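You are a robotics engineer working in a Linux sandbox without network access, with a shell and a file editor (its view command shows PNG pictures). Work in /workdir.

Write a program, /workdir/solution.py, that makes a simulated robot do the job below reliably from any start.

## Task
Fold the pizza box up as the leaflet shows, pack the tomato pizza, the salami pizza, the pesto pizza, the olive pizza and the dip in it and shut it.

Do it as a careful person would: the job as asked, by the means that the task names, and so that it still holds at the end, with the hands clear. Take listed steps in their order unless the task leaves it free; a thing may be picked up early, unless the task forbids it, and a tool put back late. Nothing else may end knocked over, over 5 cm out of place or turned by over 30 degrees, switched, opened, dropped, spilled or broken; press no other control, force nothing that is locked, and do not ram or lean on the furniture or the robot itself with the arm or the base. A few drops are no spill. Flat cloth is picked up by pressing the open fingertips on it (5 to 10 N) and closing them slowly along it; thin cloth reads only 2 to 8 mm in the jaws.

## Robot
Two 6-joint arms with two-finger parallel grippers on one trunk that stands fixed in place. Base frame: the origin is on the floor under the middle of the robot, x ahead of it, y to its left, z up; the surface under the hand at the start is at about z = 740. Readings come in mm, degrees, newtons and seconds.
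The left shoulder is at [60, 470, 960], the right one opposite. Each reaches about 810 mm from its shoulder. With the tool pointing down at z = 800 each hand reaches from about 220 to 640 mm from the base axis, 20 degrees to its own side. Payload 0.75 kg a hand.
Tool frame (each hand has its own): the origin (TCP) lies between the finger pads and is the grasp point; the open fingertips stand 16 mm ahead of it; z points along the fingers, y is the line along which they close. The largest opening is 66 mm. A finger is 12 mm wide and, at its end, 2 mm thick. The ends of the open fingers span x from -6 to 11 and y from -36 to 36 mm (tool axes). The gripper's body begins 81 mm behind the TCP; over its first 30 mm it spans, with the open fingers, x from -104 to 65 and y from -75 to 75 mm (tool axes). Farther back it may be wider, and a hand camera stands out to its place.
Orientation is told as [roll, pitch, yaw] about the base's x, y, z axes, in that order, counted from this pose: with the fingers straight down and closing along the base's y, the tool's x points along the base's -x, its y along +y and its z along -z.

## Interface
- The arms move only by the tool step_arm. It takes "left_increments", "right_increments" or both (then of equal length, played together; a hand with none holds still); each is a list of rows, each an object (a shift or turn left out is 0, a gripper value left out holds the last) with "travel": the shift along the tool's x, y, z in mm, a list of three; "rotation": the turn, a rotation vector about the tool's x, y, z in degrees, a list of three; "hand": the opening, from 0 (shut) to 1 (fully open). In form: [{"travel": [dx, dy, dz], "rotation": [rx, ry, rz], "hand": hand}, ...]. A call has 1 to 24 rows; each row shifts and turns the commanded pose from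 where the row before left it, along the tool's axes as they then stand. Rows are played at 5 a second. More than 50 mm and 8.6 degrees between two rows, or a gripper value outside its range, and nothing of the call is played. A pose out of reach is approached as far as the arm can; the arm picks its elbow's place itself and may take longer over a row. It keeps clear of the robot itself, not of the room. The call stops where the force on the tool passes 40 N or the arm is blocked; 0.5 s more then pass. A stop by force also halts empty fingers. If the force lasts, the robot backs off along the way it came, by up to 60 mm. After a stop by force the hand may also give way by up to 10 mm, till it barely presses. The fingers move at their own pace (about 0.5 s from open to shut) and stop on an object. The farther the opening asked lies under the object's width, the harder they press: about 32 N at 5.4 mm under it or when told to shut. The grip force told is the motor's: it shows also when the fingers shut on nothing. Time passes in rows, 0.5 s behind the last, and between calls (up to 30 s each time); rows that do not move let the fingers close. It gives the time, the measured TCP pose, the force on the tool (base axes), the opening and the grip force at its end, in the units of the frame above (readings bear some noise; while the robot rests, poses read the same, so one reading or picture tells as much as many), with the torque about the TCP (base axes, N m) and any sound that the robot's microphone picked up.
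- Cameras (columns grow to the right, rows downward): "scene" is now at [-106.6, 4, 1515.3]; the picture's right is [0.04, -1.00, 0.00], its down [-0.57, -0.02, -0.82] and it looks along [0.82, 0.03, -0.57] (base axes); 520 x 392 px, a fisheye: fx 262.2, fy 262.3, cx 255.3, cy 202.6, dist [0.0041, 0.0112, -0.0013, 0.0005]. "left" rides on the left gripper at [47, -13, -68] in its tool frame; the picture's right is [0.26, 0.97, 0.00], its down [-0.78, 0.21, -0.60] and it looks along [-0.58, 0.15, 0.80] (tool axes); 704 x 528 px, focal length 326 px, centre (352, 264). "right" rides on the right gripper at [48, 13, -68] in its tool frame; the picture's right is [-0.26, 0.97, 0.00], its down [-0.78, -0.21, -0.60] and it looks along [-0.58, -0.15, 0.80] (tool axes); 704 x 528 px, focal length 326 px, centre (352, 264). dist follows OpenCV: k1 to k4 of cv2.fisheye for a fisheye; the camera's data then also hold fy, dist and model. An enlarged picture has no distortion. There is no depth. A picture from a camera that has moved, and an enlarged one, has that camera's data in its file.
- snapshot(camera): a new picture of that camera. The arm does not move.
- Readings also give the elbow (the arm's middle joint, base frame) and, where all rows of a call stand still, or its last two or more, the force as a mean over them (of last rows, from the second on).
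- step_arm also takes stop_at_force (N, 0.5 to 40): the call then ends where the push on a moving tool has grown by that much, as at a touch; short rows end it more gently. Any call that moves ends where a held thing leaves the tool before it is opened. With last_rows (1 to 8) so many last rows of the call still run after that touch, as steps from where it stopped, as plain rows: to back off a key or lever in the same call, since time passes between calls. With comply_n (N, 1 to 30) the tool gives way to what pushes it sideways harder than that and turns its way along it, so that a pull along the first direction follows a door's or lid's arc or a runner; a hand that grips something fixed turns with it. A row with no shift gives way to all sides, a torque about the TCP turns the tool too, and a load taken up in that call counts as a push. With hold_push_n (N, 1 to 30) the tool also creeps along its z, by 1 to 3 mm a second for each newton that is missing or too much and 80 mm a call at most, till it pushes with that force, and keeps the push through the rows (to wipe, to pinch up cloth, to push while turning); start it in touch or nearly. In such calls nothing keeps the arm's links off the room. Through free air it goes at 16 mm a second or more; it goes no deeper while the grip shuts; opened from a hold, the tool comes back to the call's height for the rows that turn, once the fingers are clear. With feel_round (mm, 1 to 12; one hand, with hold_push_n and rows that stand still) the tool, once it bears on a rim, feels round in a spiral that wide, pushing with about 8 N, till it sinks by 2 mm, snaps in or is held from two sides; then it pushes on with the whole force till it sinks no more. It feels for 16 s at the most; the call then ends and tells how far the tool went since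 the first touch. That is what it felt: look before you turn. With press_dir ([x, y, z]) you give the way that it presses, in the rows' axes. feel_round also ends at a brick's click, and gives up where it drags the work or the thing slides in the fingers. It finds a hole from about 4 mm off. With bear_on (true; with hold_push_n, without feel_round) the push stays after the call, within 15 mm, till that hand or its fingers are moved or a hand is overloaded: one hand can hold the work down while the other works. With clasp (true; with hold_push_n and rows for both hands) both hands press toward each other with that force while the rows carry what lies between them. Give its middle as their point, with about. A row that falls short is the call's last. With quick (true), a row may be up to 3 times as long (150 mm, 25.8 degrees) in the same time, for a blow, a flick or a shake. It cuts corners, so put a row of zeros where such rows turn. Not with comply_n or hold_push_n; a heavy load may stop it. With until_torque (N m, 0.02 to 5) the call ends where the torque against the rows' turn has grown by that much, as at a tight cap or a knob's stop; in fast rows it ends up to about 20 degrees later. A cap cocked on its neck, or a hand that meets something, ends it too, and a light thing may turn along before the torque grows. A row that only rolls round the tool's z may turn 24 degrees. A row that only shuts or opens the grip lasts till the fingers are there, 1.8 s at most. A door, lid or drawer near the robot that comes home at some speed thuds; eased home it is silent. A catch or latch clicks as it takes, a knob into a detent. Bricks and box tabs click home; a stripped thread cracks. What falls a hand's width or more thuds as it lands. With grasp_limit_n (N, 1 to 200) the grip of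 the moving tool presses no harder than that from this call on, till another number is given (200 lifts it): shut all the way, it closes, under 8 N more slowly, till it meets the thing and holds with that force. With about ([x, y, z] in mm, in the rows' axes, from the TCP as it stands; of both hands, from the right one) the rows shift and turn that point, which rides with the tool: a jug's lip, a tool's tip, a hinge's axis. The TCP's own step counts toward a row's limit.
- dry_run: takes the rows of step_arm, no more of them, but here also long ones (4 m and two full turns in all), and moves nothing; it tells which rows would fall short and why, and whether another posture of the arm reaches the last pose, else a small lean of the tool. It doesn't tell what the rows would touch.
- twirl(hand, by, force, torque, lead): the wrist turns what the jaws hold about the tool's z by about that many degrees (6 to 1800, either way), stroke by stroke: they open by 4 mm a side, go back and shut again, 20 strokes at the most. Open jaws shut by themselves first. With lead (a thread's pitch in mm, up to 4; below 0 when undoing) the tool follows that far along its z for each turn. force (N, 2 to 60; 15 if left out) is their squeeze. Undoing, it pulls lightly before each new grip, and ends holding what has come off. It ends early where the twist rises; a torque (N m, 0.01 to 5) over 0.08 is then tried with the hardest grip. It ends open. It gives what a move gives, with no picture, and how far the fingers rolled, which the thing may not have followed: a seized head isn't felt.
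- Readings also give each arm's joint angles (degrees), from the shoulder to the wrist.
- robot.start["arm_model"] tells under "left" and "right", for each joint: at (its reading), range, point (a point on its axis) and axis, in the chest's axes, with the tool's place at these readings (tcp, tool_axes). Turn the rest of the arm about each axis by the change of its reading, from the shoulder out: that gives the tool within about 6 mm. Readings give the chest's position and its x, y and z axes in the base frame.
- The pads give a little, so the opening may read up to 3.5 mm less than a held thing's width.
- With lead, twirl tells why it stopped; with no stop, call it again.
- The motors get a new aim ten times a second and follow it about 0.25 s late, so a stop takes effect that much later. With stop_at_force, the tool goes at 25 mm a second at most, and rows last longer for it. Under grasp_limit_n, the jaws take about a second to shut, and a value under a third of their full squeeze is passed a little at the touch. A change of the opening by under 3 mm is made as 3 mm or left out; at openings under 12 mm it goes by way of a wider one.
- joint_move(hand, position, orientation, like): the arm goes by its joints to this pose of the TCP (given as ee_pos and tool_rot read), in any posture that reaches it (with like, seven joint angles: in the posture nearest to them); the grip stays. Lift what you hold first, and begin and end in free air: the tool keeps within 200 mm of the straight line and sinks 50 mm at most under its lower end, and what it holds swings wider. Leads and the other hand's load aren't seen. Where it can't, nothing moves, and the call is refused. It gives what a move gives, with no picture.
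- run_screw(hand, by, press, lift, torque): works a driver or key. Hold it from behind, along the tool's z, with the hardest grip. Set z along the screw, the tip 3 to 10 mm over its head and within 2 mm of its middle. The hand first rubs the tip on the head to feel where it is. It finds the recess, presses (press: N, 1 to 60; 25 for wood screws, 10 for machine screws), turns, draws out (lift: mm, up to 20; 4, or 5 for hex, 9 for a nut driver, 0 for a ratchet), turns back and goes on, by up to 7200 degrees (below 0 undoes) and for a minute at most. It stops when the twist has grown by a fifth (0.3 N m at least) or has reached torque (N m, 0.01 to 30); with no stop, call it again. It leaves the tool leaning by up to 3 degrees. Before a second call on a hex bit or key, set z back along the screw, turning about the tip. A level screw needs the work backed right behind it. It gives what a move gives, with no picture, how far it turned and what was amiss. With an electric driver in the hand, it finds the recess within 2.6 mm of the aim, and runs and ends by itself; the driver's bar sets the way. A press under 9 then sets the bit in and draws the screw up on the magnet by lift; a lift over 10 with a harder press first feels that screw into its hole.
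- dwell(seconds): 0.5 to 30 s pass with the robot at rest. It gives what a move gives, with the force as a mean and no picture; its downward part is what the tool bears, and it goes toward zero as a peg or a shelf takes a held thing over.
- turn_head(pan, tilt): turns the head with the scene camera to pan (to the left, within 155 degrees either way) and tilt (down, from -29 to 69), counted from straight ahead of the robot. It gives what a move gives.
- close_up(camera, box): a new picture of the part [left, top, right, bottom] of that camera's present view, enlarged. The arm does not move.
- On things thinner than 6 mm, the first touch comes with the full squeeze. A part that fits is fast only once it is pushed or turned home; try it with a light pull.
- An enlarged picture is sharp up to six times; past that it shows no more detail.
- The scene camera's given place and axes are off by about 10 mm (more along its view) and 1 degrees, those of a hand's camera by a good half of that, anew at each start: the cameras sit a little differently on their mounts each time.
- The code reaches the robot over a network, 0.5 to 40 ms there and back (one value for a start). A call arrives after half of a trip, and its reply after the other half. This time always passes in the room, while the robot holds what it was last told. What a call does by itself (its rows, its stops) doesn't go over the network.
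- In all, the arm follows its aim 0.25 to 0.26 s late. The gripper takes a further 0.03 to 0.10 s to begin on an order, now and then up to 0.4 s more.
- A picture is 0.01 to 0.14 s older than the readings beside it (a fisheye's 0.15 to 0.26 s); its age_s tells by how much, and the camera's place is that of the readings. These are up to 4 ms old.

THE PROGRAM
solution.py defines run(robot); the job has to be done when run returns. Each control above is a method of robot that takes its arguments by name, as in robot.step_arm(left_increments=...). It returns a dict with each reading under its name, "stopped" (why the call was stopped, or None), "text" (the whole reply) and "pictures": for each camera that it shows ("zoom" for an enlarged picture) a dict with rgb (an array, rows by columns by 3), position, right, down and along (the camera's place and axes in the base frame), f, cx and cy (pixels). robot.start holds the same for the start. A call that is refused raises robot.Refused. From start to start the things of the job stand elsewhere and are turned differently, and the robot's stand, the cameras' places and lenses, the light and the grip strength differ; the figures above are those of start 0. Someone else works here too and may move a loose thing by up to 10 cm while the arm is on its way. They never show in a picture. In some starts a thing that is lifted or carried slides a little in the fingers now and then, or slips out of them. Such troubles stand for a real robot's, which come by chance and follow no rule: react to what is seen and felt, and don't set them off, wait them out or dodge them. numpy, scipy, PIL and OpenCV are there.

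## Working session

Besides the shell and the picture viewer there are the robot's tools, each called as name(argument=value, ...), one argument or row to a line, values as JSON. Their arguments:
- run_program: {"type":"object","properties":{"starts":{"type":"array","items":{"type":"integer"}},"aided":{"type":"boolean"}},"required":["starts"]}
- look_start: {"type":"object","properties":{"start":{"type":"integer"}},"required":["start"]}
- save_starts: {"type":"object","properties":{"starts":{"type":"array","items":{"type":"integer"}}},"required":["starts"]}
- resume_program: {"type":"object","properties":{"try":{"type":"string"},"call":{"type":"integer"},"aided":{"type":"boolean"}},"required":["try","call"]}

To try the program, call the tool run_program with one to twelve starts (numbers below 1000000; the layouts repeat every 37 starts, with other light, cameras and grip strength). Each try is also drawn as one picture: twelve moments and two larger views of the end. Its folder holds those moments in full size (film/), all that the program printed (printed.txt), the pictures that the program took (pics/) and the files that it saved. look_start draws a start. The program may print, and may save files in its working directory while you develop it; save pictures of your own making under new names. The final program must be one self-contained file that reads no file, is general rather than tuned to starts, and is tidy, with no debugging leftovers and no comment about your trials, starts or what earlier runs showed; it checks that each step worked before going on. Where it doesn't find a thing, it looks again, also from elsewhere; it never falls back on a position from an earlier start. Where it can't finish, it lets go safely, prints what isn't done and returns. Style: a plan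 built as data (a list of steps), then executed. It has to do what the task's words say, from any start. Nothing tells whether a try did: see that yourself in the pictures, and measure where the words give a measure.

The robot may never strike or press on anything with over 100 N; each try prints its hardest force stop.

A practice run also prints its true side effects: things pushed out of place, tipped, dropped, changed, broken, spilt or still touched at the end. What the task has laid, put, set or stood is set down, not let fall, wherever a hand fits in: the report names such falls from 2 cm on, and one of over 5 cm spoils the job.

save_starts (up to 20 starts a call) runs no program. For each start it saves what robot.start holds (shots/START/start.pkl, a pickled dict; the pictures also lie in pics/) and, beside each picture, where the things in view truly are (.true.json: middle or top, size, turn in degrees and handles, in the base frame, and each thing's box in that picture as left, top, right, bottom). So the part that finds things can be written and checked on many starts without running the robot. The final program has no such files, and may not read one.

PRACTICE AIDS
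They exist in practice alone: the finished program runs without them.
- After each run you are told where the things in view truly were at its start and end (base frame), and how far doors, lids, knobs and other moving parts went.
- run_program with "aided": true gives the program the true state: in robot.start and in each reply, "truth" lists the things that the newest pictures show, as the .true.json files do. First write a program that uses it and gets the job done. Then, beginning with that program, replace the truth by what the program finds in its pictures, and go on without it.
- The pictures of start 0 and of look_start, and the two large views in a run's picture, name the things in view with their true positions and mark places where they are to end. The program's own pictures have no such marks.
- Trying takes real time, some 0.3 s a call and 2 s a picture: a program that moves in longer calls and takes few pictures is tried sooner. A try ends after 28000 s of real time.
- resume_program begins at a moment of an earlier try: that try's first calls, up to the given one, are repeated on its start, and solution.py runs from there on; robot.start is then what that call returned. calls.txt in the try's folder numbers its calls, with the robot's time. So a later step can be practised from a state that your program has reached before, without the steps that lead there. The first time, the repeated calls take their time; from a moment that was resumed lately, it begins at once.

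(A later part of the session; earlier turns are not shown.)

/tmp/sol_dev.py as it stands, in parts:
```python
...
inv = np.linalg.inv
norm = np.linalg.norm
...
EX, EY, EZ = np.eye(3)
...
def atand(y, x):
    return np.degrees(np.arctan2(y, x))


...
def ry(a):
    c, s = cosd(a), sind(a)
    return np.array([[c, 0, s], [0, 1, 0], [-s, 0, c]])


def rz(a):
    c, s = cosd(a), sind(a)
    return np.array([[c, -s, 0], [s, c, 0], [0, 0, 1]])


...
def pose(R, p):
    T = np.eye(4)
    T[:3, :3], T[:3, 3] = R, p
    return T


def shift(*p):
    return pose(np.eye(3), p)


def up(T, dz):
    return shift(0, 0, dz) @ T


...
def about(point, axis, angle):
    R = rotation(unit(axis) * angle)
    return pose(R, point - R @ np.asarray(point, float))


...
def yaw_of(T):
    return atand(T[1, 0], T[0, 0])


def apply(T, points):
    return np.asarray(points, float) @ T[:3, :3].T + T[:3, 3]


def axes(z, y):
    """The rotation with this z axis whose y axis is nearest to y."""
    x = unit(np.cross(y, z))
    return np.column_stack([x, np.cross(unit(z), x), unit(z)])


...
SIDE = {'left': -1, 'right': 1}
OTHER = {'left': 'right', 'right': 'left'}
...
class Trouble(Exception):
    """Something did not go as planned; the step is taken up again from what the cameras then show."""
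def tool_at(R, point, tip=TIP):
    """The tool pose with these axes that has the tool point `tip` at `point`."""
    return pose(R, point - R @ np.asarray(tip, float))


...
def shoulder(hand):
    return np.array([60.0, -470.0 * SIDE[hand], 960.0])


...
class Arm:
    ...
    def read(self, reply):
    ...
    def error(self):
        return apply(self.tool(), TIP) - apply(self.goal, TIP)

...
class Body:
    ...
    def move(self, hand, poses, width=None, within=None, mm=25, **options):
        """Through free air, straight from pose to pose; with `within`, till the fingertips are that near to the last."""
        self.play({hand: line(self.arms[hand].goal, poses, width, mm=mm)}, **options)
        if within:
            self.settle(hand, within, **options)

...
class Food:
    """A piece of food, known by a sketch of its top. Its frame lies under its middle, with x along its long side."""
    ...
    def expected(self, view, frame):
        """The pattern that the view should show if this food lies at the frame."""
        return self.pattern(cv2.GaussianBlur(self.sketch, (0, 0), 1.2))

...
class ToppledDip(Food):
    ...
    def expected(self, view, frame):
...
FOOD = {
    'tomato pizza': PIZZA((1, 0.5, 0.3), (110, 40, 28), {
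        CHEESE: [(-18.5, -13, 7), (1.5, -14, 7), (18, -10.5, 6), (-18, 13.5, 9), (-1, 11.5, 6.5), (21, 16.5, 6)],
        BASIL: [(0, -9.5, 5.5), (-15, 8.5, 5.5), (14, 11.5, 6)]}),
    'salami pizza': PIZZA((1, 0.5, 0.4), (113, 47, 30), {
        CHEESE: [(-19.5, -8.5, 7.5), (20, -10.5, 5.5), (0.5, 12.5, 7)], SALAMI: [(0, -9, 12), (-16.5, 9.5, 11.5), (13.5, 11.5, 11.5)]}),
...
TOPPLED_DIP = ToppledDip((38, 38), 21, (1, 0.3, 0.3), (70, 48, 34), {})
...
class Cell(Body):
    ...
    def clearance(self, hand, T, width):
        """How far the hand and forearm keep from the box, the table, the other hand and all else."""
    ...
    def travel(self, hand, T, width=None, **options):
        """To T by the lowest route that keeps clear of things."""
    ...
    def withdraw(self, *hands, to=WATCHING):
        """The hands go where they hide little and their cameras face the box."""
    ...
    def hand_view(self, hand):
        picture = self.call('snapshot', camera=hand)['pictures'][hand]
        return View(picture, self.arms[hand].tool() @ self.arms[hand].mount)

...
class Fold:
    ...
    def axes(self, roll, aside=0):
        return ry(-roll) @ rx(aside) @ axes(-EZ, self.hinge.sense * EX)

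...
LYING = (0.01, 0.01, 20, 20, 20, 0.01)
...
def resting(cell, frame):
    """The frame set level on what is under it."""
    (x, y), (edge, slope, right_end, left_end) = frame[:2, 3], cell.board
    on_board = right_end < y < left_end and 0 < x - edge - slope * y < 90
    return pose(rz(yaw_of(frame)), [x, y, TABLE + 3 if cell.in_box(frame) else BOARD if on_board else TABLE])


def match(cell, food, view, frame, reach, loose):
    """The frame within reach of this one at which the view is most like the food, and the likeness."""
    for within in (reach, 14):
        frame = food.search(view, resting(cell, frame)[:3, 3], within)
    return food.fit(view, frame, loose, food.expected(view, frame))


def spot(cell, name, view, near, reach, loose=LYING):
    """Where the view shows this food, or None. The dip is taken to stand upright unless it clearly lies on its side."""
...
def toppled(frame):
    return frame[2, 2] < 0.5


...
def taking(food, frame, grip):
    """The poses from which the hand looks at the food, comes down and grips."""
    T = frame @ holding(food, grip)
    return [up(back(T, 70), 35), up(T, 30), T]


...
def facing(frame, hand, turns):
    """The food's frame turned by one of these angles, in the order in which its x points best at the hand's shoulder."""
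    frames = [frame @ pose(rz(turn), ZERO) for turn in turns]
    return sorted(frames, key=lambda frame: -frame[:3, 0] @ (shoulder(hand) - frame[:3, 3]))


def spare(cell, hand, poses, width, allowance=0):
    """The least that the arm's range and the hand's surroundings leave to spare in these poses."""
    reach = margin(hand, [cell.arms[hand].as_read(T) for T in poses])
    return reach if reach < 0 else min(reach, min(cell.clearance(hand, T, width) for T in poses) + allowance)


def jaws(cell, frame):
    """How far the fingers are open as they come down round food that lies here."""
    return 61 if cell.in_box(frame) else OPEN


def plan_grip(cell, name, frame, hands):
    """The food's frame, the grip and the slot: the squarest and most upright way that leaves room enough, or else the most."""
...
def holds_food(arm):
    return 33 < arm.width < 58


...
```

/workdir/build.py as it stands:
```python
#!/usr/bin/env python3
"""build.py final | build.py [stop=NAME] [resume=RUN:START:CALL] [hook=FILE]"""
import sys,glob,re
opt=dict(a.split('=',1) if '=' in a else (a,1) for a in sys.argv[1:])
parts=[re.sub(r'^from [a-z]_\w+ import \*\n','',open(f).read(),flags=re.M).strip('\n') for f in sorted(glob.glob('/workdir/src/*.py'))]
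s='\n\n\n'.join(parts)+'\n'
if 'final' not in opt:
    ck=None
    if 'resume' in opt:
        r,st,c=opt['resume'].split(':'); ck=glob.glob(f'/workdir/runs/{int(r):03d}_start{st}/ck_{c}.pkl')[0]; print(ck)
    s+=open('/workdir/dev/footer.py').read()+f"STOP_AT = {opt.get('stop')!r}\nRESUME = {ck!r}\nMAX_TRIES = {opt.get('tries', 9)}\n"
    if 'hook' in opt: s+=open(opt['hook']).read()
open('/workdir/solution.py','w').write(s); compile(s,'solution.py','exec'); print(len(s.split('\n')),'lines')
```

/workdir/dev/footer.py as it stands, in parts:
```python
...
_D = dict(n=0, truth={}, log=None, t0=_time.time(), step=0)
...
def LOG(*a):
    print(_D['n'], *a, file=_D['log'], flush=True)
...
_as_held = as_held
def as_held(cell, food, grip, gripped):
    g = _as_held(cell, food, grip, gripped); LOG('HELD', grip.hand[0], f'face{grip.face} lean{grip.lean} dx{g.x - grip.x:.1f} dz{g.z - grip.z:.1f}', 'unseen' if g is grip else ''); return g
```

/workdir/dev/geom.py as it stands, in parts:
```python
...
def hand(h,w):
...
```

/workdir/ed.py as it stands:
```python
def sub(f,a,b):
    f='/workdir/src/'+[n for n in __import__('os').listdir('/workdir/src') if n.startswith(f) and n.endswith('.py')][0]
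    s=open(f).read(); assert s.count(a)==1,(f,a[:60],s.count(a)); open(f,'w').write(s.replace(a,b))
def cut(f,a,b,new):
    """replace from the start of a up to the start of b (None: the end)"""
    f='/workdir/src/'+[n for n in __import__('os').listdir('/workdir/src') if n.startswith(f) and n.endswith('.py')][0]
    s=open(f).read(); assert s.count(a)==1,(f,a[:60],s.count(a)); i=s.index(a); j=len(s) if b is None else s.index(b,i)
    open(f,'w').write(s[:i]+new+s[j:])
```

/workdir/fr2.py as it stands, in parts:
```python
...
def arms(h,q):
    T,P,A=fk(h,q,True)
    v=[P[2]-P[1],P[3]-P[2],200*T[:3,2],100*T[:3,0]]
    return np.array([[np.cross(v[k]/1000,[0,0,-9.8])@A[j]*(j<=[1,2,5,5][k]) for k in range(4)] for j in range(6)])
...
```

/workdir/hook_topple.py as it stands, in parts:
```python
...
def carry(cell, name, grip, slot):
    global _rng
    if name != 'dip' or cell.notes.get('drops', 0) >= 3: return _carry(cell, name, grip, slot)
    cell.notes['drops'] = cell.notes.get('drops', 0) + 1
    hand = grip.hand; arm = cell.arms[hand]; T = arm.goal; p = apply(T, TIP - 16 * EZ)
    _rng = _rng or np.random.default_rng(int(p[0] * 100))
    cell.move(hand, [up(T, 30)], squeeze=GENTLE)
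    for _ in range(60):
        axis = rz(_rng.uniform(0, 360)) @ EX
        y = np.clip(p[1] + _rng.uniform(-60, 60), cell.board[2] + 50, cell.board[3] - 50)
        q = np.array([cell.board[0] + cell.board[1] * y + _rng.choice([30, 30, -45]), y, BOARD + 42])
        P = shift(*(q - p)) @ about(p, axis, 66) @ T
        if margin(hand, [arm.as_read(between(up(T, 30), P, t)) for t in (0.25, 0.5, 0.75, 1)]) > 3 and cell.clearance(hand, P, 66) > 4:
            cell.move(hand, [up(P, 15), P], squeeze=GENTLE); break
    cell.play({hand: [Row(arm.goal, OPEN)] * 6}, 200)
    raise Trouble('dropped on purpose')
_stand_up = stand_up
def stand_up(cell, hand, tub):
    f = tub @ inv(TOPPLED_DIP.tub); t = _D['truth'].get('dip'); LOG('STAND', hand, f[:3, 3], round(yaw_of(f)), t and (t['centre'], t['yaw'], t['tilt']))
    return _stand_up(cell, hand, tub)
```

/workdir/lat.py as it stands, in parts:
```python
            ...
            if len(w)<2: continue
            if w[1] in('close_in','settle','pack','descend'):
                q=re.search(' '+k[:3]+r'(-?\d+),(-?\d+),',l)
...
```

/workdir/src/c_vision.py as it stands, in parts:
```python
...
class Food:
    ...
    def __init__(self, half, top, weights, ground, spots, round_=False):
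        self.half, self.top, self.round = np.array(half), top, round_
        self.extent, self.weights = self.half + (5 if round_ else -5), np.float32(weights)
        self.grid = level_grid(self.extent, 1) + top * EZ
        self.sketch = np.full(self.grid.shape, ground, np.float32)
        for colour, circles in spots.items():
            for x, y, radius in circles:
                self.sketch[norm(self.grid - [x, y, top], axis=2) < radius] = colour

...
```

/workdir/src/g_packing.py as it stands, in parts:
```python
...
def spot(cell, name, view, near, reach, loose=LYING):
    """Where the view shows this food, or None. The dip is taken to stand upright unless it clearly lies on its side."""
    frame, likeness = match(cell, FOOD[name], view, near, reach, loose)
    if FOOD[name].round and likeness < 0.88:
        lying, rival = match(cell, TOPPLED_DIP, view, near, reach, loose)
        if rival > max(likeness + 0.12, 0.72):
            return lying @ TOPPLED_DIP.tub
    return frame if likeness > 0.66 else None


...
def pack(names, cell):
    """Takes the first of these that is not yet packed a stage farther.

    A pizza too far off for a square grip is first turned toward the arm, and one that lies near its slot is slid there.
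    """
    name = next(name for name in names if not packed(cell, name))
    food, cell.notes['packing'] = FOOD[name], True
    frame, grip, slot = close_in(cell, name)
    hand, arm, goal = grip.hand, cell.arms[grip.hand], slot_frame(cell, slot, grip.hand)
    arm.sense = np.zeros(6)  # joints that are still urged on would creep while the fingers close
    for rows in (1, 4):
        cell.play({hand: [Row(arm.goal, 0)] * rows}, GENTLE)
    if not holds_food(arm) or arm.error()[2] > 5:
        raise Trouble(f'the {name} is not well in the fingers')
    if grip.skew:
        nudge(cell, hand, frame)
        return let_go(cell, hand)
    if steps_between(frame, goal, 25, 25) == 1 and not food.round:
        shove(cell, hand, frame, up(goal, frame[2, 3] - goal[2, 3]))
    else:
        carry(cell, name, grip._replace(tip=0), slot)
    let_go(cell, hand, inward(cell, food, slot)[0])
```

View /workdir/m.png

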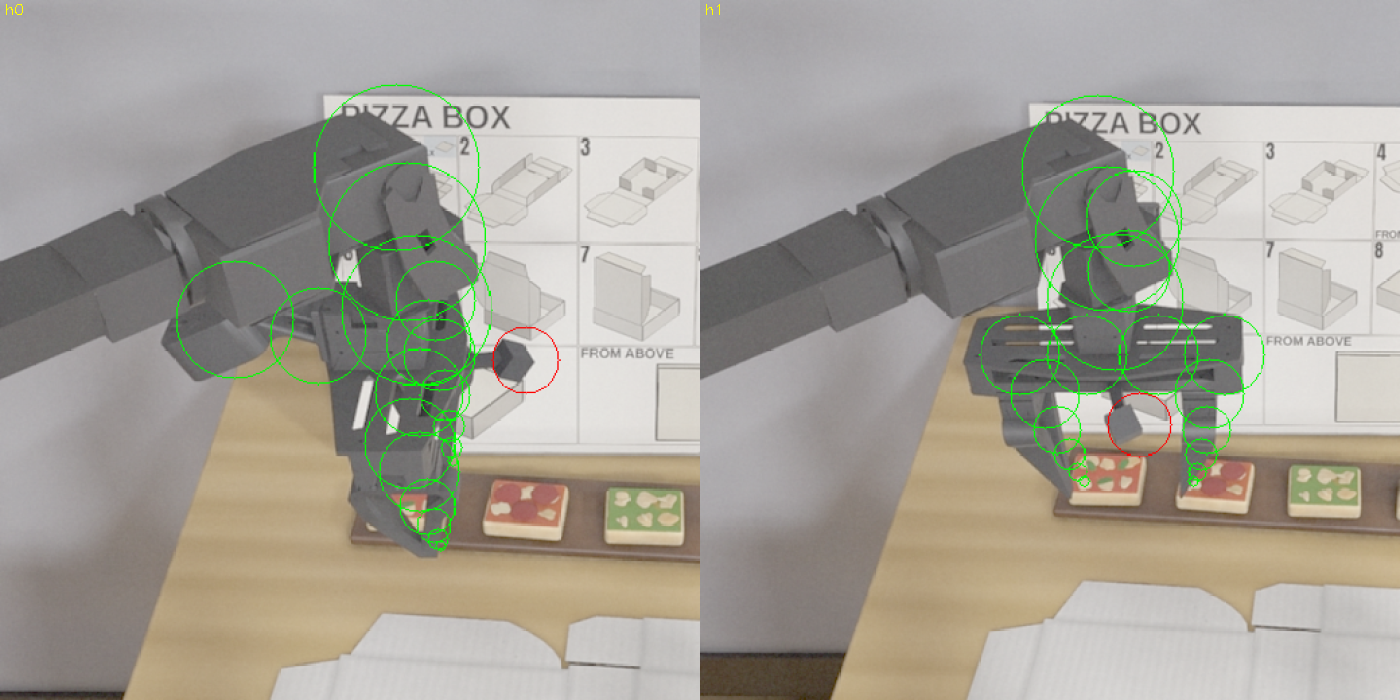

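```bash
cd /workdir; python3 - <<'E'
from ed import *
sub('c',"self.half + (5 if round_ else -5)","self.half + (5 if round_ else -5)")
sub('g',"lying, rival = match(cell, TOPPLED_DIP, view, near, reach, loose)","lying, rival = match(cell, TOPPLED_DIP, view, near, reach, LYING)")
cut('g','def stand_up(','def as_held(','''def stand_up(cell, hand, tub):
    """The shut fingertips tip the toppled dip back on to its bottom, pushing up on its lid. Tells where it should then be."""
    frame = tub @ inv(TOPPLED_DIP.tub)
    (x, y, _), way = shoulder(hand) - frame[:3, 3], [(-32, 75), (-32, 32), (-16, 32), (-4, 39), (10, 42), (22, 42), (12, 75)]
    strokes = [[tool_at(rz(atand(y, x)) @ ry(lean) @ axes(-EZ, face * EY), apply(frame, [along, 0, z])) for along, z in way]
               for lean in (10, 20, 30, 38) for face in (1, -1)]
    poses = max(strokes, key=lambda poses: min(spare(cell, hand, poses, 0), 4))
    if spare(cell, hand, poses, 0) < -3:
        raise Trouble('the dip lies on its side where no finger gets at it')
    cell.travel(hand, poses[0], 0)
    cell.move(hand, poses[1:2], mm=15, within=2)
    cell.move(hand, poses[2:], mm=6)
    return frame @ shift(27, 0, 0)


def descend(cell, name, frame, grip):
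    """Lowers the open fingers round the food, centred on it by a look from just above. Tells the food's frame."""
    food, arm = FOOD[name], cell.arms[grip.hand]
    poses = taking(food, frame, grip)
    cell.travel(arm.hand, poses[0])
    cell.move(arm.hand, poses[1:2], mm=15)
    view = cell.hand_view(arm.hand)
    seen, likeness = food.fit(view, frame, (1, 1, 4, 6, 6, 1), food.expected(view, frame))
    across = apply(inv(frame), seen[:3, 3])[1]
    if likeness < 0.5 or abs(across) > 10:
        raise Trouble(f'the {name} has been moved')
    frame = frame @ shift(0, across, 0)
    poses = taking(food, frame, grip)
    cell.move(arm.hand, [up(poses[-1], 22)], mm=15, within=2.5)
    cell.move(arm.hand, poses[-1:], mm=11, within=1.5)
    if arm.error()[2] > 9:
        raise Trouble(f'the fingers do not get round the {name}')
    return frame


def close_in(cell, name):
    """Brings an open hand round the food, going by what that hand's camera shows."""
    food, frame = FOOD[name], cell.food.pop(name, None)
    for _ in range(3):
        if frame is None:
            break
        turned, grip, slot = plan_grip(cell, name, resting(cell, frame), SIDE)
        cell.withdraw(OTHER[grip.hand])
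        cell.travel(grip.hand, taking(food, turned, grip)[0], jaws(cell, frame), squeeze=200)
        before, frame = frame, spot(cell, name, cell.hand_view(grip.hand), frame, 120, (2, 2, 20, 20, 20, 4))
        if frame is not None and toppled(frame):
            frame = stand_up(cell, grip.hand, frame)
        elif frame is not None and norm(frame[:3, 3] - before[:3, 3]) < 20:
            yaw = yaw_of(turned) if food.round else yaw_of(facing(frame, grip.hand, (0, 180))[0])
            turned, grip, slot = plan_grip(cell, name, pose(rz(yaw), frame[:3, 3]), [grip.hand])
            return descend(cell, name, turned, grip), grip, slot
    raise Trouble(f'the {name} is not where it was')


''')
sub('g',"if not holds_food(arm) or arm.error()[2] > 5:","if not holds_food(arm) or arm.error()[2] > 9:")
E
cat >> dev/footer.py <<'E'
_descend = descend
def descend(cell, name, frame, grip):
    fit, t, b = Food.fit, _D['truth'].get(name), _D['truth'].get('pizza box')
    def logged(self, view, F, loose, pattern):
        G, l = fit(self, view, F, loose, pattern)
        if t and b:
            true = np.r_[np.add(t['centre'][:2], cell.box.frame[:2, 3] - b['centre'][:2]), t['centre'][2] - (13 if self.round else 9)]
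            LOG('HOVER', name[:3], grip.hand[0], 'face', grip.face, 'lean', grip.lean, 'skew', grip.skew, 'tip', grip.tip, f'like {l:.2f}', 'first', -apply(inv(F), true), 'moved', apply(inv(F), G[:3, 3]))
        return G, l
    Food.fit = logged
    try: return _descend(cell, name, frame, grip)
    finally: Food.fit = fit
E
sed -i "s/w\[1\] in('close_in','settle','pack','descend')/w[1] in('close_in','settle','pack','descend')/" lat.py
./build.py hook=hook_topple.py; sed -n 1,12p hook_topple.py
```

```text
2455 lines
PLAN[:] = [PLAN[0], *packing_steps()]
PLAN[-1] = PLAN[-1]._replace(tries=12)
_carry, _rng = carry, None
def carry(cell, name, grip, slot):
    global _rng
    if name != 'dip' or cell.notes.get('drops', 0) >= 3: return _carry(cell, name, grip, slot)
    cell.notes['drops'] = cell.notes.get('drops', 0) + 1
    hand = grip.hand; arm = cell.arms[hand]; T = arm.goal; p = apply(T, TIP - 16 * EZ)
    _rng = _rng or np.random.default_rng(int(p[0] * 100))
    cell.move(hand, [up(T, 30)], squeeze=GENTLE)
    for _ in range(60):
        axis = rz(_rng.uniform(0, 360)) @ EX
```

```bash
cd /workdir; python3 - <<'E'
s=open('hook_topple.py').read()
s=s.replace("range(60)","range(400)").replace("drops', 0) >= 3","drops', 0) >= 2").replace("about(p, axis, 66)","about(p, axis, 62)").replace("BOARD + 42])","BOARD + 38]); q[2] -= 10 * (q[0] < cell.board[0] + cell.board[1] * y)")
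s=s.replace("_rng.uniform(-60, 60)","_rng.uniform(-150, 150)").replace("> 3 and cell.clearance(hand, P, 66) > 4","> 1 and cell.clearance(hand, P, 66) > 2")
open('hook_topple.py','w').write(s)
E
./build.py hook=hook_topple.py
```

```text
2455 lines
```

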